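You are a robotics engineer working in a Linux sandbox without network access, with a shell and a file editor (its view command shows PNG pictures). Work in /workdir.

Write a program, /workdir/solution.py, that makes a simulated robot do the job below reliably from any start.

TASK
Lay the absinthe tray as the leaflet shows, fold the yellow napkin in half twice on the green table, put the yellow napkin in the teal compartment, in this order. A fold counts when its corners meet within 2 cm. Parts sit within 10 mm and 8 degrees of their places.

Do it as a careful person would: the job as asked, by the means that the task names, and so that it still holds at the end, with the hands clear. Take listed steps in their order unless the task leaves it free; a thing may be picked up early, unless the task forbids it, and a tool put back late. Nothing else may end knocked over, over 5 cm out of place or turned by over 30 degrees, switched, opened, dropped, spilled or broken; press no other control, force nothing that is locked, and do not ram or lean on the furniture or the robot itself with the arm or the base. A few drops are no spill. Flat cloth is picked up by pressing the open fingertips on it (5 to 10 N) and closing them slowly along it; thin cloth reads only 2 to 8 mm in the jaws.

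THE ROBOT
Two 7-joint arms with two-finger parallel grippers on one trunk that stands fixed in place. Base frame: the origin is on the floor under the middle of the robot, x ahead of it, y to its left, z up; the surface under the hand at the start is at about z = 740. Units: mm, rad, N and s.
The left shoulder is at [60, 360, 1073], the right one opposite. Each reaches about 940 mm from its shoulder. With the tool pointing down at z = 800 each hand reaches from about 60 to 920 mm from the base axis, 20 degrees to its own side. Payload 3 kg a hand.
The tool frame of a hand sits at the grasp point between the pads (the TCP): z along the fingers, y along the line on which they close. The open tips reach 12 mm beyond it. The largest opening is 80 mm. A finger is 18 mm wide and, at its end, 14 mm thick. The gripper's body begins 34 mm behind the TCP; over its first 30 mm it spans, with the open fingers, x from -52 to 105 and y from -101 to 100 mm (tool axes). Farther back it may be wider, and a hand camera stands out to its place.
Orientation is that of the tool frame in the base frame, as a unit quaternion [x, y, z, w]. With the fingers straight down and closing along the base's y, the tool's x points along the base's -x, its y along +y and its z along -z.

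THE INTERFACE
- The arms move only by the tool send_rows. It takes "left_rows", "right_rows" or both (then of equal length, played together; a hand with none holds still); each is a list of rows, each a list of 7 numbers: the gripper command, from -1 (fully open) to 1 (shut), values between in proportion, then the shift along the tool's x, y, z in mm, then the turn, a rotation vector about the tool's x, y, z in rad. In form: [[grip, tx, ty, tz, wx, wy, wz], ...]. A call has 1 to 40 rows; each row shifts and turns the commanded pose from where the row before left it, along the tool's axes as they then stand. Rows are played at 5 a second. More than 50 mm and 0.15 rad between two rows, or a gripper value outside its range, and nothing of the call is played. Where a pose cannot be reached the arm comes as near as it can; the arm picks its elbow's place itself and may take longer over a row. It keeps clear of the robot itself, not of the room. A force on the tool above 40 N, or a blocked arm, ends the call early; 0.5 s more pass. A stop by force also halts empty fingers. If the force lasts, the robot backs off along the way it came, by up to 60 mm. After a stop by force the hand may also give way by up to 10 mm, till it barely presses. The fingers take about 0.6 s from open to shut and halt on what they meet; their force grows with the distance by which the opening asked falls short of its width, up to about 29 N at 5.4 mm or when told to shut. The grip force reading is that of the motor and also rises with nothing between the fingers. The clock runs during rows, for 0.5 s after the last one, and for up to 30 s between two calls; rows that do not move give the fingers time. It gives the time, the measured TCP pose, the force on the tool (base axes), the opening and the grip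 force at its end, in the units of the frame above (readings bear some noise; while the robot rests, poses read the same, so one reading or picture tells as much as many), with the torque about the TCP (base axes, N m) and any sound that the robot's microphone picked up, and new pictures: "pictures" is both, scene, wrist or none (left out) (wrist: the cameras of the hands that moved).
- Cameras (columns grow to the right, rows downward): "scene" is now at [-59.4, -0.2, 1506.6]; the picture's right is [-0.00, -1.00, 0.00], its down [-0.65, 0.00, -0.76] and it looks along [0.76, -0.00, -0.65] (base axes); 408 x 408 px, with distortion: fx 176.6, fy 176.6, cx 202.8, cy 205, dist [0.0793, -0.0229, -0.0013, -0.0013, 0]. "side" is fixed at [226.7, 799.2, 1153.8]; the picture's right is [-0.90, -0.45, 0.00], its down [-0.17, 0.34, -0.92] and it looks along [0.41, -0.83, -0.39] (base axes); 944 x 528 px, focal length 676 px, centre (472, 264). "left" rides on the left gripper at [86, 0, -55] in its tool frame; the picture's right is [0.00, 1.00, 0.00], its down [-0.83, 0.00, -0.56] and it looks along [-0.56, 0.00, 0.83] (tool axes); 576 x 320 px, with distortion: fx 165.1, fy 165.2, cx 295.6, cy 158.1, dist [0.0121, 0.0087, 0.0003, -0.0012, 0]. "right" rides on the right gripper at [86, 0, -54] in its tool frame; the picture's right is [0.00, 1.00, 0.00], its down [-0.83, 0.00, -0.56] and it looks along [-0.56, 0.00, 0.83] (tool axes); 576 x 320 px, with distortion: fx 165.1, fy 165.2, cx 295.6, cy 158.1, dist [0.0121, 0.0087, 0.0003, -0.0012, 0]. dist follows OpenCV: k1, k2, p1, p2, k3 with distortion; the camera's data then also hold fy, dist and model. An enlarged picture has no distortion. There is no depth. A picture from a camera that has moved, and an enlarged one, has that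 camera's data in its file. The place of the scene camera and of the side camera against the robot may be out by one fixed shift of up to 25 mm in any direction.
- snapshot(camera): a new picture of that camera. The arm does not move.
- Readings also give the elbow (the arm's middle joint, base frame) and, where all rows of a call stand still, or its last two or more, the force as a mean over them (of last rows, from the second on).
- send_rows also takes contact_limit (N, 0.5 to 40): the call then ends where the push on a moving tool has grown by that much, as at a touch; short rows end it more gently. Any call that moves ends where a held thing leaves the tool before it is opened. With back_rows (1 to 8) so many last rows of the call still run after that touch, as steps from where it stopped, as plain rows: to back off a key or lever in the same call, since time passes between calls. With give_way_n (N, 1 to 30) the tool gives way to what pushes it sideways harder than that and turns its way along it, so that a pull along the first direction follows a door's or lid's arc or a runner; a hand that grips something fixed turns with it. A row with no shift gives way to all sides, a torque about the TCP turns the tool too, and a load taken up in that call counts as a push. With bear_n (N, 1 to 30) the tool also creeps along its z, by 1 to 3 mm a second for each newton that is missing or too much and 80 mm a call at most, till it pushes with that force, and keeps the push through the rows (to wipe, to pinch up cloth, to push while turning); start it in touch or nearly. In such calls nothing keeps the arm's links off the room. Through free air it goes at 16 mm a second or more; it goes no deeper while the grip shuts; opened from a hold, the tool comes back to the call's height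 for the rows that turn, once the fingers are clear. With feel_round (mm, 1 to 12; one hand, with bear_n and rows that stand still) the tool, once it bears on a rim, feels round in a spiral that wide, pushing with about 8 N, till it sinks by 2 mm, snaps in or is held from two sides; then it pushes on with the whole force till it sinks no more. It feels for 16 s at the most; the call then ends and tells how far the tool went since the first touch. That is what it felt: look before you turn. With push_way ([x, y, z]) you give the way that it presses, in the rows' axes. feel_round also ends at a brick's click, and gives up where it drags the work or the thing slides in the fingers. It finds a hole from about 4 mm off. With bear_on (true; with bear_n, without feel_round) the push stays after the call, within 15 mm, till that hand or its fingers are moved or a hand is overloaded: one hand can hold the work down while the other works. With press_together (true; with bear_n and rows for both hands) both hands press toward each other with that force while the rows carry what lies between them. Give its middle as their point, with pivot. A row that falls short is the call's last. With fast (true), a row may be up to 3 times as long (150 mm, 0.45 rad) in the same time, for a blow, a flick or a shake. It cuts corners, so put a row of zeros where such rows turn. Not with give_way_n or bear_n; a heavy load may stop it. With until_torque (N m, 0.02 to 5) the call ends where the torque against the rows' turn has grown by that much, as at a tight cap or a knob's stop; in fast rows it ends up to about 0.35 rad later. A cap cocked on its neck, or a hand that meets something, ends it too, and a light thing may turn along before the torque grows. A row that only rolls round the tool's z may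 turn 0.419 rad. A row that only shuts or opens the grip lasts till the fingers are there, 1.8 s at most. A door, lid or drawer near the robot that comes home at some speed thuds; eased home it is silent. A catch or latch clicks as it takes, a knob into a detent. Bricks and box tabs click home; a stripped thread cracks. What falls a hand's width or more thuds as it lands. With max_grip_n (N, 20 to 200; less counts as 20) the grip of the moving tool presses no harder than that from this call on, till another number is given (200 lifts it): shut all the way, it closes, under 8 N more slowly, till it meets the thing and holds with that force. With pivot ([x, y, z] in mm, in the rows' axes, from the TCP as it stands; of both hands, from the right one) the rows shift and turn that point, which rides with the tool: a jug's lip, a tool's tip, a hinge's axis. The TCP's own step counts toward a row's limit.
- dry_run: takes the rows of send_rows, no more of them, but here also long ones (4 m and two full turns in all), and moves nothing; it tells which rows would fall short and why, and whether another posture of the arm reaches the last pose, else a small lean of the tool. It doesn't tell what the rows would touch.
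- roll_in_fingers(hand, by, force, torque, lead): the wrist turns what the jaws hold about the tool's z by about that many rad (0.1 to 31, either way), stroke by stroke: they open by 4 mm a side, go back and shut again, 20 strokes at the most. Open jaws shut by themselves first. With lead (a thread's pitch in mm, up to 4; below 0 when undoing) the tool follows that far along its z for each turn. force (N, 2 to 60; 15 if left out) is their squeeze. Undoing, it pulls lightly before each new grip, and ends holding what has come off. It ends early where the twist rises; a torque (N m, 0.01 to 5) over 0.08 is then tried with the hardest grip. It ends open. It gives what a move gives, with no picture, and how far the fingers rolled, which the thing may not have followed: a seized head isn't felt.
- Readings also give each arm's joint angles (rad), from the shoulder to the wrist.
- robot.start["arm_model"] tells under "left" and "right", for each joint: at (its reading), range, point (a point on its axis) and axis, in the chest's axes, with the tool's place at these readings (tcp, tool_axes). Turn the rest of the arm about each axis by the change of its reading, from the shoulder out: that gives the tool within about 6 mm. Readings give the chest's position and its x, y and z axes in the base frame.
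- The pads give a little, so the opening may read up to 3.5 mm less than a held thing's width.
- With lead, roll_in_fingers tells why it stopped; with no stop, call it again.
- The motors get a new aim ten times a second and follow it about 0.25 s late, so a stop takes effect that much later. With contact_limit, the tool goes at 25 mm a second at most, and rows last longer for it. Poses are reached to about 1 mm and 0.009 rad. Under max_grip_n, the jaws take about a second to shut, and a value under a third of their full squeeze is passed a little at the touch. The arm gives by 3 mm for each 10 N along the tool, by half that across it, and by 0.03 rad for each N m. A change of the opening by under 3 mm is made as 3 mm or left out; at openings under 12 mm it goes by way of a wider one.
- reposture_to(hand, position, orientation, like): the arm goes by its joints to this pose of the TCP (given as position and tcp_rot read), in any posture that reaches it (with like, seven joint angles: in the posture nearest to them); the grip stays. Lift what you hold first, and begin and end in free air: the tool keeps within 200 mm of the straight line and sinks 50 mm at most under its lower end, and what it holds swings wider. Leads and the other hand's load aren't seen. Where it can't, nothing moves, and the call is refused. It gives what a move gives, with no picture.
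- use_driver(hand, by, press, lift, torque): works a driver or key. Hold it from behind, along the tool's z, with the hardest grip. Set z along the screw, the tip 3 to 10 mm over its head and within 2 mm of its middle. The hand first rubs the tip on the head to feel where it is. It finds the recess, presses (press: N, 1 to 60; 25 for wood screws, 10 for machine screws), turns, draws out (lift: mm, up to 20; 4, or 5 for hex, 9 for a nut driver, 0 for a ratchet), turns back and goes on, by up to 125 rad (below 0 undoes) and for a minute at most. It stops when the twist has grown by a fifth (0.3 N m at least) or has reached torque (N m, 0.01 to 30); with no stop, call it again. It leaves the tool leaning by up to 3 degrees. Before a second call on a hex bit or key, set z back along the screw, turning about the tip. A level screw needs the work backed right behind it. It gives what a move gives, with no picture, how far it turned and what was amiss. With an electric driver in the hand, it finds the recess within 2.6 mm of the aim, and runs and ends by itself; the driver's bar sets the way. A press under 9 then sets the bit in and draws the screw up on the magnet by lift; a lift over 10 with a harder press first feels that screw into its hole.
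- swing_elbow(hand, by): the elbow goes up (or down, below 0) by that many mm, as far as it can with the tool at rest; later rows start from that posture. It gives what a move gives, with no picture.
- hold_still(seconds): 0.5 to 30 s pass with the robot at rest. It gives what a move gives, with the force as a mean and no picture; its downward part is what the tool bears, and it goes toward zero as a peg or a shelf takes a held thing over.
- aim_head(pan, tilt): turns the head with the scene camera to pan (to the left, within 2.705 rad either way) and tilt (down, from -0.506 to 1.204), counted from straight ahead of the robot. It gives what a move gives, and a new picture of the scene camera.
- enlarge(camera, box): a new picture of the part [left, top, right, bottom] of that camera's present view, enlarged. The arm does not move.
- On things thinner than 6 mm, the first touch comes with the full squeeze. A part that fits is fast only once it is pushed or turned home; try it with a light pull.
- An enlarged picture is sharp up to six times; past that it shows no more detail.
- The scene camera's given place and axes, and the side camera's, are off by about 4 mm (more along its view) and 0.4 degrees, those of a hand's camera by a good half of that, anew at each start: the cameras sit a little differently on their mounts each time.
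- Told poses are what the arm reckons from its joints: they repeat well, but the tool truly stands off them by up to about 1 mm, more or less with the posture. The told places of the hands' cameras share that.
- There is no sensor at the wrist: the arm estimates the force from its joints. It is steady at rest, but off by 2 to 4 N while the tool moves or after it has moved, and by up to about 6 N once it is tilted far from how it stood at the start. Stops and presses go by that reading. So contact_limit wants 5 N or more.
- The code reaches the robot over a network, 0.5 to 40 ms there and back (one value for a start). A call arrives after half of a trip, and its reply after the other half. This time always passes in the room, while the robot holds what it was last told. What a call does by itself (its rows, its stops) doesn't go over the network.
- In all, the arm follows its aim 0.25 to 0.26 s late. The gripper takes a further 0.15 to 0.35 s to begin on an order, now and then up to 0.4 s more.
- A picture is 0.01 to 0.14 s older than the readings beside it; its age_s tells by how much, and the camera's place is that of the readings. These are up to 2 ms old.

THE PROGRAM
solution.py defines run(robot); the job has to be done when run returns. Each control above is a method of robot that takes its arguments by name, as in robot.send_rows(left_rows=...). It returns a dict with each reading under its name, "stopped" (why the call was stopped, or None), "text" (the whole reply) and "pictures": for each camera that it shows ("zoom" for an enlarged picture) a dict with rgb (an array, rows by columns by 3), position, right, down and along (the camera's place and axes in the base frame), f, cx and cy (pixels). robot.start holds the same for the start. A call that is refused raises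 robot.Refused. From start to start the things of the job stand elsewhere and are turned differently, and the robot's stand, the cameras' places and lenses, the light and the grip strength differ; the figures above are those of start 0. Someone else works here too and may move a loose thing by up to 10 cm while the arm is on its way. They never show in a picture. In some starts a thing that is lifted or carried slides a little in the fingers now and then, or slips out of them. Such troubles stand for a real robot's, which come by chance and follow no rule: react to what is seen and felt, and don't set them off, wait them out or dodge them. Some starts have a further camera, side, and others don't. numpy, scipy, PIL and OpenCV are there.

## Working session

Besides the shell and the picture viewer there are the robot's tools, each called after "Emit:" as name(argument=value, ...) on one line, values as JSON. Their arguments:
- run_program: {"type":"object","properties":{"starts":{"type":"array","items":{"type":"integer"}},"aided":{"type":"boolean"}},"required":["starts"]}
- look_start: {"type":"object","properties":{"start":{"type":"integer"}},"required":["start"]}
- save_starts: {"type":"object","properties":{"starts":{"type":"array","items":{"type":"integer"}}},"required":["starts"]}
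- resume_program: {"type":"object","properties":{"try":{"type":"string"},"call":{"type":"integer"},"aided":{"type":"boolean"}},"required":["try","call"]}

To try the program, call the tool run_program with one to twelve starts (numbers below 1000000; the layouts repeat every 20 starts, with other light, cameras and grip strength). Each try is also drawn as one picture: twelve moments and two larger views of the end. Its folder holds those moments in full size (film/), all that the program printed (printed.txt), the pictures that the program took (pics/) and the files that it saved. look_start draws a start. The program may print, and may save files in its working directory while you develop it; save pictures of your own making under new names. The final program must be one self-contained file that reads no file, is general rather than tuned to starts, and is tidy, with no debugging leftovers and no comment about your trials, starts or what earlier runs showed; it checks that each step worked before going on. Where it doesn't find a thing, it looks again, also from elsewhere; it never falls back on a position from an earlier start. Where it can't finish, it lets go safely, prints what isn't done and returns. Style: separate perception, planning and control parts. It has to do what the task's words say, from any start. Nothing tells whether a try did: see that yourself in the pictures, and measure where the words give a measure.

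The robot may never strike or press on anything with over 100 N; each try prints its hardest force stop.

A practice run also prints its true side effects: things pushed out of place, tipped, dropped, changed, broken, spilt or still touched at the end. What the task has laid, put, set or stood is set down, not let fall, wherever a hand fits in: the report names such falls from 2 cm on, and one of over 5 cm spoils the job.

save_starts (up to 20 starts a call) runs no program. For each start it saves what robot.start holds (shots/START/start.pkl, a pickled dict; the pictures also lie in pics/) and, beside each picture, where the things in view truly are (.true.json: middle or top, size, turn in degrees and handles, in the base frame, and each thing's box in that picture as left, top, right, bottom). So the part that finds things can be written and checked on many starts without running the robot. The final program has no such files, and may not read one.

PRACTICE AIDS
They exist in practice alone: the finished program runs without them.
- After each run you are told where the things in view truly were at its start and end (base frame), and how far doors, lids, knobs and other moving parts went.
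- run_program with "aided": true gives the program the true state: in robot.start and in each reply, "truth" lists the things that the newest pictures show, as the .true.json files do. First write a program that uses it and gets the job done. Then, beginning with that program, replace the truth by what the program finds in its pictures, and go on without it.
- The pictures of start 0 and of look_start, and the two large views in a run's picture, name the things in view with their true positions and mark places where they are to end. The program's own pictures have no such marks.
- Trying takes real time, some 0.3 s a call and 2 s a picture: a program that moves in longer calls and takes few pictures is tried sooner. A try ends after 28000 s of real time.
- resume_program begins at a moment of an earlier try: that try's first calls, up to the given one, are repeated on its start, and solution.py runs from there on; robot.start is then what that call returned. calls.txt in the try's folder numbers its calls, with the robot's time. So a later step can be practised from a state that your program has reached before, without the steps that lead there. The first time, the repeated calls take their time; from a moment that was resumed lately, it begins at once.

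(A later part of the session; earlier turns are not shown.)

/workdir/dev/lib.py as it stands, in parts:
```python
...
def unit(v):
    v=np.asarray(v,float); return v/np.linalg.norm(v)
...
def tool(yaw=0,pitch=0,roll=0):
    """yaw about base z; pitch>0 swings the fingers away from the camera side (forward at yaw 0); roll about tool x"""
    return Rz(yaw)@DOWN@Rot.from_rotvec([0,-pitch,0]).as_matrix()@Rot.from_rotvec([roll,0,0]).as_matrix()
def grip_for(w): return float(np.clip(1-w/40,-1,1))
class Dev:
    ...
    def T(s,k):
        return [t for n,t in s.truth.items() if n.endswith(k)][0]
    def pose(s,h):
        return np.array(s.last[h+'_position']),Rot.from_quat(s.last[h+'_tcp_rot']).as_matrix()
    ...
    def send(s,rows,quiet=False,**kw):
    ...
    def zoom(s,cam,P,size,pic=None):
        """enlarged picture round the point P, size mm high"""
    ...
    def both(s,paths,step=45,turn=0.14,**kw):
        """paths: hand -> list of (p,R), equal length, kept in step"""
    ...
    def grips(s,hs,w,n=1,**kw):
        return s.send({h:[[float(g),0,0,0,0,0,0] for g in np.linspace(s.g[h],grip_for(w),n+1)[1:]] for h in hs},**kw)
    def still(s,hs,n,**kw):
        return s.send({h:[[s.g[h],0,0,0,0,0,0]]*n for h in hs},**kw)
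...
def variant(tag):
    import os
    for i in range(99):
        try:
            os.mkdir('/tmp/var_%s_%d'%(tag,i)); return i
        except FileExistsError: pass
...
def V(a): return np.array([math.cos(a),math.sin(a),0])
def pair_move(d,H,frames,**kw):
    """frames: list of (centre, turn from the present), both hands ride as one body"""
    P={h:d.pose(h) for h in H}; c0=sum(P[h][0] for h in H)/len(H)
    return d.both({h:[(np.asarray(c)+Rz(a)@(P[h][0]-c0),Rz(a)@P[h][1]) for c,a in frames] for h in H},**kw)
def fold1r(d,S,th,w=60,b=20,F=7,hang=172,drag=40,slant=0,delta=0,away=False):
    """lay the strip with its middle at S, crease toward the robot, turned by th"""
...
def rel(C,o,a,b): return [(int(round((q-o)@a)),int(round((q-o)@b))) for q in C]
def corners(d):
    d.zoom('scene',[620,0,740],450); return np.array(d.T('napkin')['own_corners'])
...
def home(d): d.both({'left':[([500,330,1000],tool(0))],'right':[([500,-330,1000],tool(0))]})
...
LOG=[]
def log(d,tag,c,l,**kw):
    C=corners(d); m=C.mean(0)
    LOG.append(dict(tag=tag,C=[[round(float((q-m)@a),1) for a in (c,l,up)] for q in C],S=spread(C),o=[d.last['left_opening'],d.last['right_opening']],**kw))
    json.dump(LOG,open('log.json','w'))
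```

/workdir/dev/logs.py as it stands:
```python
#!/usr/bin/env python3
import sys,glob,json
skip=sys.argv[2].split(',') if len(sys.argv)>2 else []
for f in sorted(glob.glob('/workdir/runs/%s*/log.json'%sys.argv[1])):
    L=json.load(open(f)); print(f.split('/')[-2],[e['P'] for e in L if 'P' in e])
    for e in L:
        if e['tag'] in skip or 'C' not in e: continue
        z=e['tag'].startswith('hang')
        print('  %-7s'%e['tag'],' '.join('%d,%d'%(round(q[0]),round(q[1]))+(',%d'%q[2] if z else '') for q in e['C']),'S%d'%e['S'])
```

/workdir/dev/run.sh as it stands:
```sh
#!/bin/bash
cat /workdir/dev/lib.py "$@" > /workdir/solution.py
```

Emit:
run_program(starts=[19,39,59,79,99,119], aided=true)

```text
start 19: the program ran to its end; ended at 117 s after 61 calls; force stops 0; side effects: none; picture: runs/023_start19/film.png
truly, at the start (base frame, mm): walnut serving tray middle [637.0, -381.0, 751.0], turned -22.0 degrees; corked water carafe middle [810.0, 212.0, 794.0], turned 175.0 degrees; green-rimmed saucer middle [526.0, 243.0, 749.0], turned -25.0 degrees; absinthe glass middle [634.0, 485.0, 803.0], turned 75.0 degrees; slotted spoon middle [543.0, 376.0, 760.0], turned 177.0 degrees; sugar cube middle [776.0, 412.0, 748.0], turned 60.0 degrees; yellow napkin middle [616.0, 4.0, 740.0], its own corners [[453.0, 154.0, 741.0], [466.0, -148.0, 741.0], [770.0, -141.0, 741.0], [756.0, 162.0, 741.0]], 100% lying open; green table top [770.0, 0.0, 740.0], turned -90.0 degrees; teal compartment top [612.0, -442.0, 746.0], turned -22.0 degrees; spoon rest middle [562.0, 375.0, 749.0], turned -93.0 degrees; leaflet middle [983.0, -56.0, 873.0], turned -81.0 degrees
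truly, at the end (base frame, mm): walnut serving tray middle [637.0, -381.0, 751.0], turned -22.0 degrees; corked water carafe middle [810.0, 212.0, 794.0], turned 175.0 degrees; green-rimmed saucer middle [526.0, 243.0, 749.0], turned -25.0 degrees; absinthe glass middle [634.0, 485.0, 803.0], turned 75.0 degrees; slotted spoon middle [543.0, 376.0, 760.0], turned 177.0 degrees; sugar cube middle [776.0, 412.0, 748.0], turned 60.0 degrees; yellow napkin middle [602.0, -9.0, 744.0], its own corners [[537.0, 69.0, 741.0], [544.0, 69.0, 742.0], [525.0, 53.0, 743.0], [531.0, 63.0, 741.0]], 26% lying open; green table top [770.0, 0.0, 740.0], turned -90.0 degrees; teal compartment top [612.0, -442.0, 746.0], turned -22.0 degrees
shut 4.4 2.0 -25,-5 37,-5 21,0 -22,-8

start 39: the program ran to its end; ended at 119 s after 59 calls; force stops 0; side effects: none; picture: runs/023_start39/film.png
truly, at the start (base frame, mm): walnut serving tray middle [637.0, -380.0, 751.0], turned -22.0 degrees; corked water carafe middle [810.0, 212.0, 794.0], turned 175.0 degrees; green-rimmed saucer middle [526.0, 243.0, 749.0], turned -25.0 degrees; absinthe glass middle [634.0, 485.0, 803.0], turned 75.0 degrees; slotted spoon middle [543.0, 376.0, 760.0], turned 177.0 degrees; sugar cube middle [776.0, 413.0, 748.0], turned 60.0 degrees; yellow napkin middle [616.0, 4.0, 740.0], its own corners [[453.0, 154.0, 741.0], [466.0, -148.0, 741.0], [770.0, -140.0, 741.0], [756.0, 162.0, 741.0]], 100% lying open; green table top [770.0, 0.0, 740.0], turned -90.0 degrees; teal compartment top [612.0, -442.0, 746.0], turned -22.0 degrees; spoon rest middle [562.0, 375.0, 749.0], turned -93.0 degrees; leaflet middle [983.0, -55.0, 873.0], turned -81.0 degrees
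truly, at the end (base frame, mm): walnut serving tray middle [637.0, -380.0, 751.0], turned -22.0 degrees; corked water carafe middle [810.0, 212.0, 794.0], turned 175.0 degrees; green-rimmed saucer middle [526.0, 243.0, 749.0], turned -25.0 degrees; absinthe glass middle [634.0, 485.0, 803.0], turned 75.0 degrees; slotted spoon middle [543.0, 376.0, 760.0], turned 177.0 degrees; sugar cube middle [776.0, 413.0, 748.0], turned 60.0 degrees; yellow napkin middle [602.0, -4.0, 749.0], its own corners [[541.0, 5.0, 741.0], [524.0, 14.0, 742.0], [529.0, 77.0, 742.0], [536.0, 76.0, 741.0]], 26% lying open; green table top [770.0, 0.0, 740.0], turned -90.0 degrees; teal compartment top [612.0, -442.0, 746.0], turned -22.0 degrees
shut 2.2 6.7 -30,-4 33,0 23,-1 -25,-7
STOP stopped in row 17 (left hand): the arm was blocked (arm near the other arm); the commanded
STOP stopped in row 5 (left hand): the arm was blocked (arm near the other arm); the commanded

start 59: the program ran to its end; ended at 112 s after 60 calls; force stops 0; side effects: none; picture: runs/023_start59/film.png
truly, at the start (base frame, mm): walnut serving tray middle [637.0, -381.0, 751.0], turned -22.0 degrees; corked water carafe middle [810.0, 212.0, 794.0], turned 175.0 degrees; green-rimmed saucer middle [526.0, 243.0, 749.0], turned -25.0 degrees; absinthe glass middle [634.0, 485.0, 803.0], turned 75.0 degrees; slotted spoon middle [543.0, 376.0, 760.0], turned 177.0 degrees; sugar cube middle [776.0, 412.0, 748.0], turned 60.0 degrees; yellow napkin middle [616.0, 4.0, 740.0], its own corners [[453.0, 154.0, 741.0], [466.0, -148.0, 741.0], [770.0, -141.0, 741.0], [756.0, 162.0, 741.0]], 100% lying open; green table top [770.0, 0.0, 740.0], turned -90.0 degrees; teal compartment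 top [612.0, -442.0, 746.0], turned -22.0 degrees; spoon rest middle [562.0, 375.0, 749.0], turned -93.0 degrees
truly, at the end (base frame, mm): walnut serving tray middle [637.0, -381.0, 751.0], turned -22.0 degrees; corked water carafe middle [810.0, 212.0, 794.0], turned 175.0 degrees; green-rimmed saucer middle [526.0, 243.0, 749.0], turned -25.0 degrees; absinthe glass middle [634.0, 485.0, 803.0], turned 75.0 degrees; slotted spoon middle [543.0, 376.0, 760.0], turned 177.0 degrees; sugar cube middle [776.0, 412.0, 748.0], turned 60.0 degrees; yellow napkin middle [598.0, -6.0, 745.0], its own corners [[541.0, 77.0, 741.0], [531.0, 68.0, 743.0], [530.0, 68.0, 742.0], [535.0, 67.0, 741.0]], 28% lying open; green table top [770.0, 0.0, 740.0], turned -90.0 degrees; teal compartment top [612.0, -442.0, 746.0], turned -22.0 degrees
shut 3.0 1.8 -20,-8 23,3 23,-1 -23,-11
STOP stopped in row 17 (right hand): the arm was blocked; the commanded pose is now the measure
STOP stopped in row 3 (left hand): the arm was blocked (arm near the other arm); the commanded

start 79: the program ran to its end; ended at 104 s after 60 calls; force stops 0; side effects: none; picture: runs/023_start79/film.png
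truly, at the start (base frame, mm): walnut serving tray middle [637.0, -381.0, 751.0], turned -22.0 degrees; corked water carafe middle [810.0, 212.0, 794.0], turned 175.0 degrees; green-rimmed saucer middle [526.0, 243.0, 749.0], turned -25.0 degrees; absinthe glass middle [634.0, 485.0, 803.0], turned 75.0 degrees; slotted spoon middle [543.0, 376.0, 760.0], turned 177.0 degrees; sugar cube middle [776.0, 412.0, 748.0], turned 60.0 degrees; yellow napkin middle [616.0, 4.0, 740.0], its own corners [[453.0, 154.0, 741.0], [466.0, -148.0, 741.0], [770.0, -141.0, 741.0], [756.0, 162.0, 741.0]], 100% lying open; green table top [770.0, 0.0, 740.0], turned -90.0 degrees; teal compartment top [612.0, -442.0, 746.0], turned -22.0 degrees; spoon rest middle [562.0, 375.0, 749.0], turned -93.0 degrees
truly, at the end (base frame, mm): walnut serving tray middle [637.0, -381.0, 751.0], turned -22.0 degrees; corked water carafe middle [810.0, 212.0, 794.0], turned 175.0 degrees; green-rimmed saucer middle [526.0, 243.0, 749.0], turned -25.0 degrees; absinthe glass middle [634.0, 485.0, 803.0], turned 75.0 degrees; slotted spoon middle [543.0, 376.0, 760.0], turned 177.0 degrees; sugar cube middle [776.0, 412.0, 748.0], turned 60.0 degrees; yellow napkin middle [605.0, -6.0, 751.0], its own corners [[604.0, 18.0, 740.0], [530.0, 47.0, 743.0], [530.0, 52.0, 741.0], [530.0, 54.0, 741.0]], 23% lying open; green table top [770.0, 0.0, 740.0], turned -90.0 degrees; teal compartment top [612.0, -442.0, 746.0], turned -22.0 degrees
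shut 2.9 2.2 -25,1 38,26 32,20 -21,-7
STOP stopped in row 17 (left hand): the arm was blocked (arm near the other arm); the commanded
STOP stopped in row 4 (left hand): the arm was blocked (arm near the other arm); the commanded

start 99: the program ran to its end; ended at 116 s after 59 calls; force stops 0; side effects: wj linen on the floor; picture: runs/023_start99/film.png
truly, at the start (base frame, mm): walnut serving tray middle [637.0, -380.0, 751.0], turned -22.0 degrees; corked water carafe middle [810.0, 212.0, 794.0], turned 175.0 degrees; green-rimmed saucer middle [526.0, 243.0, 749.0], turned -25.0 degrees; absinthe glass middle [634.0, 485.0, 803.0], turned 75.0 degrees; slotted spoon middle [543.0, 376.0, 760.0], turned 177.0 degrees; sugar cube middle [776.0, 413.0, 748.0], turned 60.0 degrees; yellow napkin middle [616.0, 4.0, 740.0], its own corners [[453.0, 154.0, 741.0], [466.0, -148.0, 741.0], [770.0, -140.0, 741.0], [756.0, 162.0, 741.0]], 100% lying open; green table top [770.0, 0.0, 740.0], turned -90.0 degrees; teal compartment top [612.0, -442.0, 746.0], turned -22.0 degrees; spoon rest middle [562.0, 375.0, 749.0], turned -93.0 degrees
truly, at the end (base frame, mm): walnut serving tray middle [637.0, -380.0, 751.0], turned -22.0 degrees; corked water carafe middle [810.0, 212.0, 794.0], turned 175.0 degrees; green-rimmed saucer middle [526.0, 243.0, 749.0], turned -25.0 degrees; absinthe glass middle [634.0, 485.0, 803.0], turned 75.0 degrees; slotted spoon middle [543.0, 376.0, 760.0], turned 177.0 degrees; sugar cube middle [776.0, 413.0, 748.0], turned 60.0 degrees; yellow napkin middle [449.0, -19.0, 15.0], its own corners [[507.0, 48.0, 1.0], [402.0, 55.0, 16.0], [446.0, 75.0, 1.0], [450.0, 63.0, 25.0]], 27% lying open; green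 table top [770.0, 0.0, 740.0], turned -90.0 degrees; teal compartment top [612.0, -442.0, 746.0], turned -22.0 degrees
shut 3.2 2.0 -18,-4 23,-1 23,-3 -25,-11
STOP stopped in row 8 (left hand): the arm was blocked (arm near the other arm); the commanded

start 119: the program ran to its end; ended at 110 s after 59 calls; force stops 0; side effects: wj linen on the floor; picture: runs/023_start119/film.png
truly, at the start (base frame, mm): walnut serving tray middle [637.0, -381.0, 751.0], turned -22.0 degrees; corked water carafe middle [810.0, 212.0, 794.0], turned 175.0 degrees; green-rimmed saucer middle [526.0, 243.0, 749.0], turned -25.0 degrees; absinthe glass middle [634.0, 485.0, 803.0], turned 75.0 degrees; slotted spoon middle [543.0, 376.0, 760.0], turned 177.0 degrees; sugar cube middle [776.0, 412.0, 748.0], turned 60.0 degrees; yellow napkin middle [616.0, 4.0, 740.0], its own corners [[453.0, 154.0, 741.0], [466.0, -148.0, 741.0], [770.0, -141.0, 741.0], [756.0, 162.0, 741.0]], 100% lying open; green table top [770.0, 0.0, 740.0], turned -90.0 degrees; teal compartment top [612.0, -442.0, 746.0], turned -22.0 degrees; spoon rest middle [562.0, 375.0, 749.0], turned -93.0 degrees
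truly, at the end (base frame, mm): walnut serving tray middle [637.0, -381.0, 751.0], turned -22.0 degrees; corked water carafe middle [810.0, 212.0, 794.0], turned 175.0 degrees; green-rimmed saucer middle [526.0, 243.0, 749.0], turned -25.0 degrees; absinthe glass middle [634.0, 485.0, 803.0], turned 75.0 degrees; slotted spoon middle [543.0, 376.0, 760.0], turned 177.0 degrees; sugar cube middle [776.0, 412.0, 748.0], turned 60.0 degrees; yellow napkin middle [413.0, -26.0, 15.0], its own corners [[437.0, 95.0, 1.0], [417.0, 32.0, 1.0], [418.0, 29.0, 3.0], [448.0, 46.0, 1.0]], 28% lying open; green table top [770.0, 0.0, 740.0], turned -90.0 degrees; teal compartment top [612.0, -442.0, 746.0], turned -22.0 degrees
shut 2.9 1.9 -21,-9 22,4 20,1 -23,-15
STOP stopped in row 17 (left hand): the arm was blocked (arm near the other arm); the commanded
STOP stopped in row 6 (left hand): the arm was blocked (arm near the other arm); the commanded
```

```bash
cd /workdir; dev/logs.py 023
```

```text
023_start119 [{'atO': 3, 'shift': 3}]
  f1      155,-6 -148,-1 -152,6 145,1 S307
  hang    12,-6,-2 -13,2,5 -7,8,-2 7,-4,0 S27
  table   11,-12 -3,2 -7,6 0,4 S25
  hang    8,-6,-1 -10,2,5 -6,6,-3 8,-2,-1 S19
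  edge    10,-13 -4,6 -6,7 0,0 S25
  hang    10,-7,0 -10,5,3 -8,8,-2 9,-5,0 S23
  back    7,-4 -11,1 0,5 5,-2 S18
  hang    5,-8,-1 -5,7,3 -4,6,-2 4,-5,0 S18
  edge    4,-14 -5,8 -4,8 4,-2 S24
  free    7,-44 -13,18 -12,22 18,4 S68
023_start19 [{'atO': 3, 'shift': 0, 'oc': -4}]
  f1      154,-6 -149,-1 -152,4 147,2 S307
  hang    4,0,-3 -4,-10,14 -6,5,-6 6,6,-5 S27
  edge    6,-8 7,-4 -8,4 -5,6 S18
  hang    4,0,-3 -2,-10,16 -5,10,-7 3,2,-5 S31
  table   3,-2 14,-10 -11,4 -5,8 S29
  hang    7,2,-4 -4,-12,17 -4,10,-7 1,0,-5 S32
  edge    2,-8 11,-2 -9,8 -4,2 S22
  hang    8,-1,-5 -4,-8,17 -4,10,-7 0,-2,-4 S30
  table   2,-6 12,-6 -10,10 -4,0 S27
  free    3,-6 10,-6 -9,10 -3,0 S24
023_start39 [{'atO': 3, 'shift': 3, 'oc': -4}]
  f1      154,-7 -149,3 -153,6 148,-1 S307
  hang    15,28,3 -34,21,6 -3,-20,-6 23,-30,-3 S77
  edge    9,33 -8,39 -5,-38 3,-34 S78
  hang    10,33,0 -35,33,4 0,-26,-5 24,-41,0 S94
  table   10,37 -10,36 -8,-34 8,-39 S81
  hang    4,33,2 -36,33,3 8,-28,-5 24,-37,0 S92
  edge    6,32 -40,34 9,-29 25,-37 S96
  hang    8,32,2 -37,34,4 10,-28,-5 20,-39,-1 S92
  table   8,35 -7,39 -4,-36 3,-37 S76
  free    8,38 -8,29 -4,-34 4,-33 S73
023_start59 [{'atO': 3, 'shift': 3}]
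  f1      155,-8 -149,2 -154,6 148,0 S308
  hang    14,-2,-1 -15,2,3 -12,5,-1 13,-5,0 S29
  edge    10,-13 -4,6 -6,6 -1,2 S24
  hang    10,-6,-1 -12,6,2 -8,6,-2 10,-6,0 S25
  table   8,-9 -2,2 -4,3 -1,3 S17
  hang    10,-4,-1 -10,6,2 -9,3,-1 9,-4,0 S22
  edge    8,-5 -8,5 -7,4 7,-4 S19
  hang    10,-5,-1 -10,6,2 -9,4,-1 9,-5,0 S23
  table   7,-8 -3,2 -4,2 1,2 S14
  free    7,-7 -3,2 -4,2 1,3 S14
023_start79 [{'atO': 3, 'shift': 0}]
  f1      155,-5 -149,-2 -153,3 147,4 S307
  hang    52,-4,81 -30,10,-22 -24,6,-30 2,-12,-29 S135
  edge    99,-1 -31,9 -34,5 -33,-12 S133
  hang    53,10,15 -32,5,1 -23,3,-7 1,-18,-9 S86
  table   76,13 -24,-1 -25,-6 -26,-5 S103
  hang    60,15,54 -35,4,-11 -28,1,-20 4,-21,-22 S116
  edge    56,19 -36,4 -30,0 10,-24 S121
  hang    44,10,19 -27,6,0 -20,4,-8 2,-18,-10 S73
  table   55,18 -18,-2 -19,-8 -19,-8 S78
  free    56,25 -18,-4 -18,-9 -18,-11 S82
023_start99 [{'atO': 3, 'shift': 0}]
  f1      154,-5 -150,0 -152,2 148,3 S306
  hang    8,-1,-1 -9,1,3 -7,3,-2 7,-4,0 S17
  table   9,-5 -4,-1 -7,1 1,4 S17
  hang    10,-1,0 -11,3,2 -9,5,-2 9,-6,0 S22
  edge    10,-14 -3,7 -6,8 -2,-2 S27
  hang    10,-7,0 -11,9,2 -7,5,-1 8,-8,0 S26
  back    15,-16 -31,22 6,6 11,-12 S59
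  hang    10,-9,-4 -14,16,13 0,3,-5 4,-9,-4 S38
  edge    12,-18 -16,18 -4,5 9,-5 S45
  free    56,12 -49,5 -5,-15 -1,-3 S106
```

```bash
cd /workdir; ls runs/023_start39/pics | head -12; SL=2,4,3,5 dev/mont.py 023 4 400
```

```text
000_left.json
000_left.png
000_right.json
000_right.png
000_scene.json
000_scene.png
000_side.json
000_side.png
001_zoom.json
001_zoom.png
020_zoom.json
020_zoom.png
(1600, 1344)
```

View /tmp/m.png

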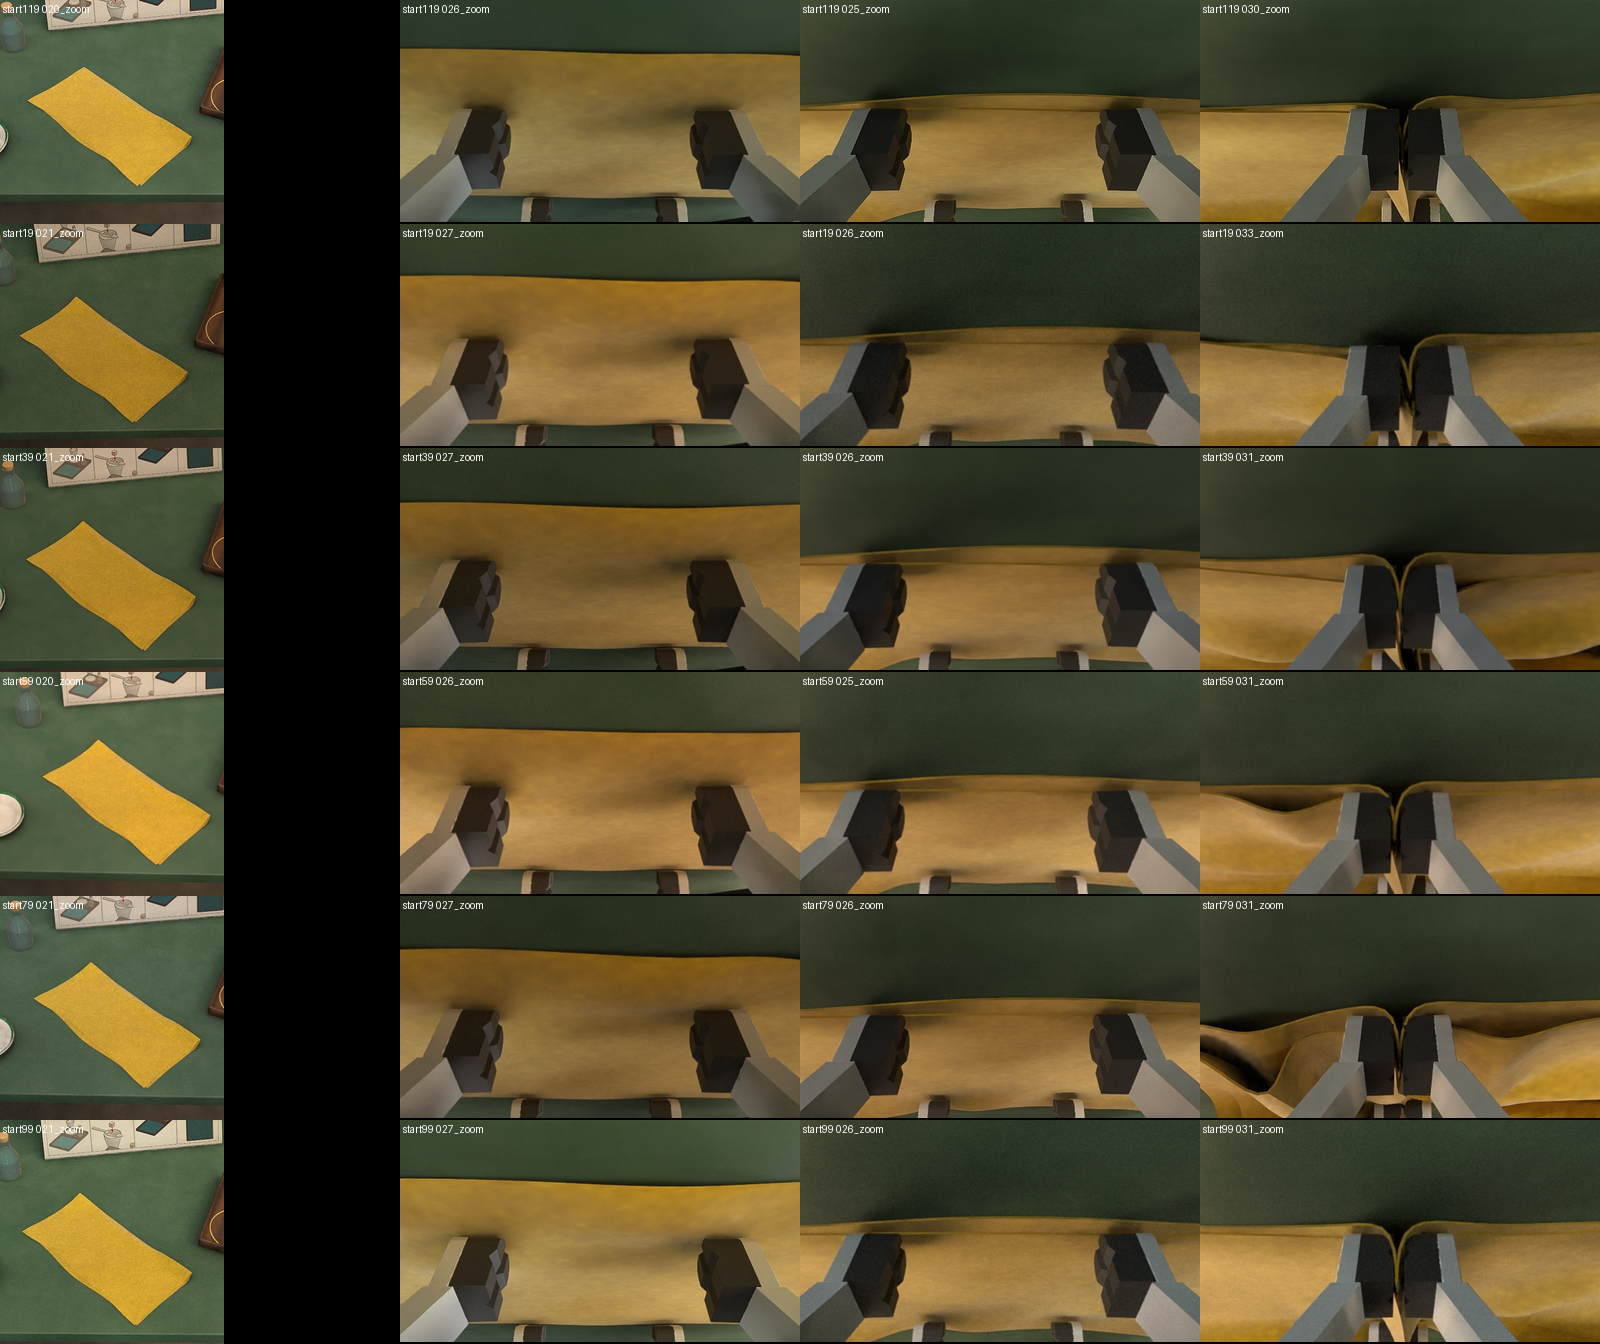

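```bash
cd /workdir; cat > dev/e19.py <<'E'
def run(robot):
    d=Dev(robot); d.zoom('scene',[650,0,740],380); H=('left','right')
    v=variant('e19')
    front=d.T('table')['top'][0]-350
    fold1r(d,[front+165,0],math.radians(-45),away=True); home(d)
    C=corners(d); NL,NR,FR,FL=C
    c=unit(NL+FL-NR-FR); c[2]=0; l=np.cross(up,c); M=C.mean(0); M[2]=741
    l*=np.sign((np.array(d.T('napkin')['centre'])-M)@l)
    ho,hc='left','right'
    Ro=tool(math.atan2(l[1],l[0]),math.radians(15)); Rc=tool(math.atan2(-l[1],-l[0]),math.radians(15))
    d.g[ho]=grip_for(60); d.g[hc]=grip_for(60)
    co=M-l*1; cc=M+l*116
    d.both({ho:[(co+up*150-l*100,Ro),(co+up*60,Ro)],hc:[(cc+up*150+l*100,Rc),(cc+up*60,Rc)]})
    d.both({ho:[(co+up*19,Ro)],hc:[(cc+up*19,Rc)]},step=25)
    out=open('out.txt','w')
    def st(t): print(t,*[(d.last[h+'_position'][2],d.last[h+'_contact_force']) for h in H],file=out,flush=True)
    st('start')
    R={ho:Ro,hc:Rc}
    for i in range(12):
        d.send({h:[[d.g[h],*map(float,R[h].T@(-up)),0,0,0],[d.g[h],0,0,0,0,0,0],[d.g[h],0,0,0,0,0,0]] for h in H},quiet=True); st(759-i)
    for F in(4,8):
        d.both({ho:[(co+up*40,Ro)],hc:[(cc+up*40,Rc)]},quiet=True); d.both({ho:[(co+up*18,Ro)],hc:[(cc+up*18,Rc)]},step=25); st('up')
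        d.still(H,6,bear_n=F); st('bear%d'%F); d.still(H,3); st('then')
    d.both({ho:[(co+up*40,Ro)],hc:[(cc+up*40,Rc)]},quiet=True);home(d)
E
dev/run.sh dev/e19.py
```

```text
(no output)
```

Emit:
run_program(starts=[19,39], aided=true)

```text
start 19: the program ran to its end; ended at 69 s after 38 calls; force stops 0; side effects: none; picture: runs/024_start19/film.png
truly, at the start (base frame, mm): walnut serving tray middle [637.0, -381.0, 751.0], turned -22.0 degrees; corked water carafe middle [810.0, 212.0, 794.0], turned 175.0 degrees; green-rimmed saucer middle [526.0, 243.0, 749.0], turned -25.0 degrees; absinthe glass middle [634.0, 485.0, 803.0], turned 75.0 degrees; slotted spoon middle [543.0, 376.0, 760.0], turned 177.0 degrees; sugar cube middle [776.0, 412.0, 748.0], turned 60.0 degrees; yellow napkin middle [616.0, 4.0, 740.0], its own corners [[453.0, 154.0, 741.0], [466.0, -148.0, 741.0], [770.0, -141.0, 741.0], [756.0, 162.0, 741.0]], 100% lying open; green table top [770.0, 0.0, 740.0], turned -90.0 degrees; teal compartment top [612.0, -442.0, 746.0], turned -22.0 degrees; spoon rest middle [562.0, 375.0, 749.0], turned -93.0 degrees; leaflet middle [983.0, -56.0, 873.0], turned -81.0 degrees
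truly, at the end (base frame, mm): walnut serving tray middle [637.0, -381.0, 751.0], turned -22.0 degrees; corked water carafe middle [810.0, 212.0, 794.0], turned 175.0 degrees; green-rimmed saucer middle [526.0, 243.0, 749.0], turned -25.0 degrees; absinthe glass middle [634.0, 485.0, 803.0], turned 75.0 degrees; slotted spoon middle [543.0, 376.0, 760.0], turned 177.0 degrees; sugar cube middle [776.0, 412.0, 748.0], turned 60.0 degrees; yellow napkin middle [580.0, 0.0, 741.0], its own corners [[636.0, 164.0, 741.0], [426.0, -55.0, 741.0], [426.0, -60.0, 741.0], [637.0, 154.0, 741.0]], 54% lying open; green table top [770.0, 0.0, 740.0], turned -90.0 degrees; teal compartment top [612.0, -442.0, 746.0], turned -22.0 degrees; spoon rest middle [562.0, 375.0, 749.0], turned -93.0 degrees

start 39: the program ran to its end; ended at 76 s after 38 calls; force stops 0; side effects: none; picture: runs/024_start39/film.png
truly, at the start (base frame, mm): walnut serving tray middle [637.0, -380.0, 751.0], turned -22.0 degrees; corked water carafe middle [810.0, 212.0, 794.0], turned 175.0 degrees; green-rimmed saucer middle [526.0, 243.0, 749.0], turned -25.0 degrees; absinthe glass middle [634.0, 485.0, 803.0], turned 75.0 degrees; slotted spoon middle [543.0, 376.0, 760.0], turned 177.0 degrees; sugar cube middle [776.0, 413.0, 748.0], turned 60.0 degrees; yellow napkin middle [616.0, 4.0, 740.0], its own corners [[453.0, 154.0, 741.0], [466.0, -148.0, 741.0], [770.0, -140.0, 741.0], [756.0, 162.0, 741.0]], 100% lying open; green table top [770.0, 0.0, 740.0], turned -90.0 degrees; teal compartment top [612.0, -442.0, 746.0], turned -22.0 degrees; spoon rest middle [562.0, 375.0, 749.0], turned -93.0 degrees; leaflet middle [983.0, -55.0, 873.0], turned -81.0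 degrees
truly, at the end (base frame, mm): walnut serving tray middle [637.0, -380.0, 751.0], turned -22.0 degrees; corked water carafe middle [810.0, 212.0, 794.0], turned 175.0 degrees; green-rimmed saucer middle [526.0, 243.0, 749.0], turned -25.0 degrees; absinthe glass middle [634.0, 485.0, 803.0], turned 75.0 degrees; slotted spoon middle [543.0, 376.0, 760.0], turned 177.0 degrees; sugar cube middle [776.0, 413.0, 748.0], turned 60.0 degrees; yellow napkin middle [582.0, -1.0, 741.0], its own corners [[635.0, 164.0, 742.0], [430.0, -59.0, 742.0], [429.0, -64.0, 741.0], [635.0, 154.0, 741.0]], 54% lying open; green table top [770.0, 0.0, 740.0], turned -90.0 degrees; teal compartment top [612.0, -442.0, 746.0], turned -22.0 degrees; spoon rest middle [562.0, 375.0, 749.0], turned -93.0 degrees
```

```bash
cd /workdir; cat runs/024*/out.txt
```

```text
start (759.6, [0.8, -2.4, -0.4]) (761.1, [-1.0, 0.6, -0.4])
759 (758.7, [0.5, -2.7, -1.0]) (759.2, [-0.6, 0.5, -0.2])
758 (757.5, [0.7, -2.1, -0.2]) (758.4, [-0.4, -0.5, 0.7])
757 (756.6, [0.9, -1.7, -0.2]) (757.3, [-0.2, -0.7, 0.1])
756 (755.5, [0.0, -1.7, -0.6]) (756.4, [-1.1, -1.2, 0.0])
755 (755.2, [-0.1, -1.6, 1.3]) (756.0, [-0.6, -1.0, 2.1])
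754 (755.1, [-0.1, -1.5, 2.2]) (756.0, [-0.9, -1.1, 3.1])
753 (755.1, [-0.6, -1.0, 4.0]) (755.9, [-1.5, -1.3, 5.3])
752 (755.0, [-1.1, -0.6, 6.0]) (755.8, [-1.9, -1.5, 7.4])
751 (755.0, [0.1, -2.2, 7.8]) (755.8, [-2.0, -1.4, 9.6])
750 (755.0, [-0.5, 0.0, 10.1]) (755.8, [-1.8, -1.9, 11.4])
749 (754.9, [-0.9, -1.4, 12.0]) (755.7, [-2.4, -2.4, 13.4])
748 (754.9, [-1.4, -1.1, 14.1]) (755.7, [-2.6, -2.5, 15.4])
up (758.7, [-1.7, -1.0, -2.8]) (758.6, [0.2, -0.3, -0.2])
bear4 (755.2, [-1.7, 0.5, 4.1]) (755.9, [-1.2, 0.0, 4.5])
then (755.2, [-1.7, 0.5, 4.1]) (755.9, [-1.2, 0.0, 4.6])
up (758.5, [-1.6, -1.9, -0.5]) (758.8, [0.4, 0.2, 0.0])
bear8 (755.0, [-2.8, -1.4, 8.4]) (755.7, [-1.6, -2.1, 8.7])
then (755.0, [-2.9, -1.3, 8.4]) (755.7, [-1.6, -2.2, 8.7])
start (760.8, [0.6, 0.5, -0.3]) (761.4, [-0.5, 1.1, -0.1])
759 (759.3, [0.6, 1.1, -0.2]) (759.7, [1.7, 0.4, -1.6])
758 (758.5, [1.0, 0.2, 0.5]) (758.3, [-0.8, 0.9, -0.7])
757 (757.1, [0.7, 0.1, 1.1]) (757.3, [-0.7, 0.6, -0.7])
756 (756.4, [0.4, 0.0, 0.9]) (756.1, [0.2, 0.6, 0.0])
755 (755.6, [0.2, -0.4, 0.5]) (755.8, [0.2, 1.3, -0.5])
754 (755.2, [-0.1, -0.4, 2.4]) (755.6, [0.2, 1.4, 1.0])
753 (755.1, [0.2, 0.0, 4.1]) (755.5, [-0.4, 1.6, 3.8])
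752 (754.9, [-0.3, 0.7, 6.0]) (755.0, [-1.4, 2.1, 6.1])
751 (754.9, [-0.2, 1.0, 7.9]) (754.9, [-2.1, 2.9, 7.9])
750 (754.8, [-1.4, -0.4, 9.8]) (754.9, [-0.6, 1.6, 10.0])
749 (754.8, [-1.2, 1.5, 14.2]) (754.9, [-0.8, 3.1, 11.4])
748 (754.8, [-1.7, 1.1, 14.2]) (755.0, [1.4, 1.7, 10.7])
up (760.1, [-0.3, -0.3, 0.7]) (758.7, [-0.1, 1.4, 0.4])
bear4 (755.0, [0.4, 1.0, 1.9]) (755.1, [-0.2, -0.3, 4.7])
then (755.0, [0.4, 1.0, 1.8]) (755.1, [-0.2, -0.3, 4.7])
up (759.5, [0.8, 0.6, -0.1]) (759.6, [0.9, 2.1, -1.8])
bear8 (755.0, [-0.7, 1.8, 5.9]) (755.2, [1.5, -0.7, 7.0])
then (755.0, [-0.7, 1.6, 5.9]) (755.2, [1.5, -0.6, 6.8])
```

```bash
cd /workdir; cat >> dev/lib.py <<'E'
def nudge(d,D,n=1,rest=2,**kw):
    return d.send({h:[[d.g[h],*map(float,d.pose(h)[1].T@np.asarray(v)/n),0,0,0]]*n+[[d.g[h],0,0,0,0,0,0]]*rest for h,v in D.items()},quiet=True,**kw)
def press(d,F,zc):
    z0={h:d.pose(h)[0][2] for h in F}; D={h:z0[h]-zc+0.8 for h in F}
    nudge(d,{h:-up*D[h] for h in F},2)
    ex={h:D[h]-(z0[h]-d.pose(h)[0][2]) for h in F}
    nudge(d,{h:-up*(F[h]/2-ex[h]) for h in F})
    return {h:(d.last[h+'_position'][2],d.last[h+'_contact_force'][2]) for h in F}
def shut(d,H,speed=4,to=0):
    n=int(max(40*(1-d.g[h]) for h in H)/speed)
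    r=d.send({h:[[float(g),0,0,0,0,0,0] for g in np.linspace(d.g[h],1,n+1)[1:]]+[[1,0,0,0,0,0,0]]*3 for h in H})
    if r['stopped']: d.still(H,4)
def grab4(d,atO=0,atC=116,FO=6,FC=4,w=60,wc=60,po=15,pc=15,speed=4,shift=0,oc=0,order=0,pics=True):
    H=('left','right')
    C=corners(d); NL,NR,FR,FL=C
    c=unit(NL+FL-NR-FR); c[2]=0; l=np.cross(up,c); M=C.mean(0); M[2]=741
    l*=np.sign((np.array(d.T('napkin')['centre'])-M)@l)
    ho,hc=('right','left') if l[1]>0 else ('left','right')
    Ro=tool(math.atan2(l[1],l[0]),math.radians(po)); Rc=tool(math.atan2(-l[1],-l[0]),math.radians(pc))
    d.g[ho]=grip_for(w); d.g[hc]=grip_for(wc)
    co=M+l*atO+c*oc; cc=M+l*atC+c*(oc+shift)
    d.both({ho:[(co+up*150-l*100,Ro),(co+up*60,Ro)],hc:[(cc+up*150+l*100,Rc),(cc+up*60,Rc)]})
    d.both({ho:[(co+up*24,Ro)],hc:[(cc+up*24,Rc)]},step=25); nudge(d,{h:-up*5 for h in H})
    P=press(d,{ho:FO,hc:FC},755.2)
    if pics: d.zoom(ho,co,70)
    if order==0: shut(d,H,speed)
    else:
        for h in((ho,hc) if order==1 else (hc,ho)): shut(d,(h,),speed)
    if pics: d.zoom(ho,co,70); d.zoom(hc,cc,70)
    LOG.append(dict(tag='shut',C=[rel([p],q,c,l)[0] for p,q in zip(corners(d),C)],S=0,o=[d.last[ho+'_opening'],d.last[hc+'_opening']],press=P))
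    nudge(d,{ho:up*FO/2,hc:up*FC/2},rest=0)
    return ho,hc,c,l
E
cat > dev/e20.py <<'E'
def run(robot):
    d=Dev(robot); d.zoom('scene',[650,0,740],380); H=('left','right')
    v=variant('e20'); P=dict(atO=[-3,0][v%2],FO=[3,6][v//2%2],FC=[2,3.5,5][v//4%3])
    front=d.T('table')['top'][0]-350
    fold1r(d,[front+165,0],math.radians(-45),away=True); home(d)
    log(d,'f1',V(math.pi/4),V(-math.pi/4),P=P)
    ho,hc,c,l=grab4(d,**P)
    m=sum(d.pose(h)[0] for h in H)/2
    pair_move(d,H,[(m+up*25,0)],step=12,quiet=True)
    for k,s in enumerate([1,-1,1]):
        u=c*s; a,b=110,100
        pair_move(d,H,[(m+up*175-u*a/2,0),(m+up*175-u*a,0)],step=15)
        if k==0:
            d.both({ho:[(d.pose(ho)[0]-l*3,None)],hc:[(d.pose(hc)[0]+l*3,None)]},step=2);d.still(H,3); log(d,'hang',c,l)
        pair_move(d,H,[(m+up*150-u*a,0),(m+up*100+u*(b-125),0),(m+up*8+u*b,0)],step=15,quiet=True)
        log(d,'lay%+d'%s,c,l)
    m=sum(d.pose(h)[0] for h in H)/2
    d.grips(H,30,2); pair_move(d,H,[(m+up*60,0)]); home(d); log(d,'free',c,l); d.zoom('scene',m-c*75-up*12,230)
E
sed -i "s/'S%d'%e\['S'\])/'S%d'%e['S'] if e['S'] else (e['o'],[v[1] for v in e.get('press',{}).values()]))/" dev/logs.py; dev/run.sh dev/e20.py
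```

```text
(no output)
```

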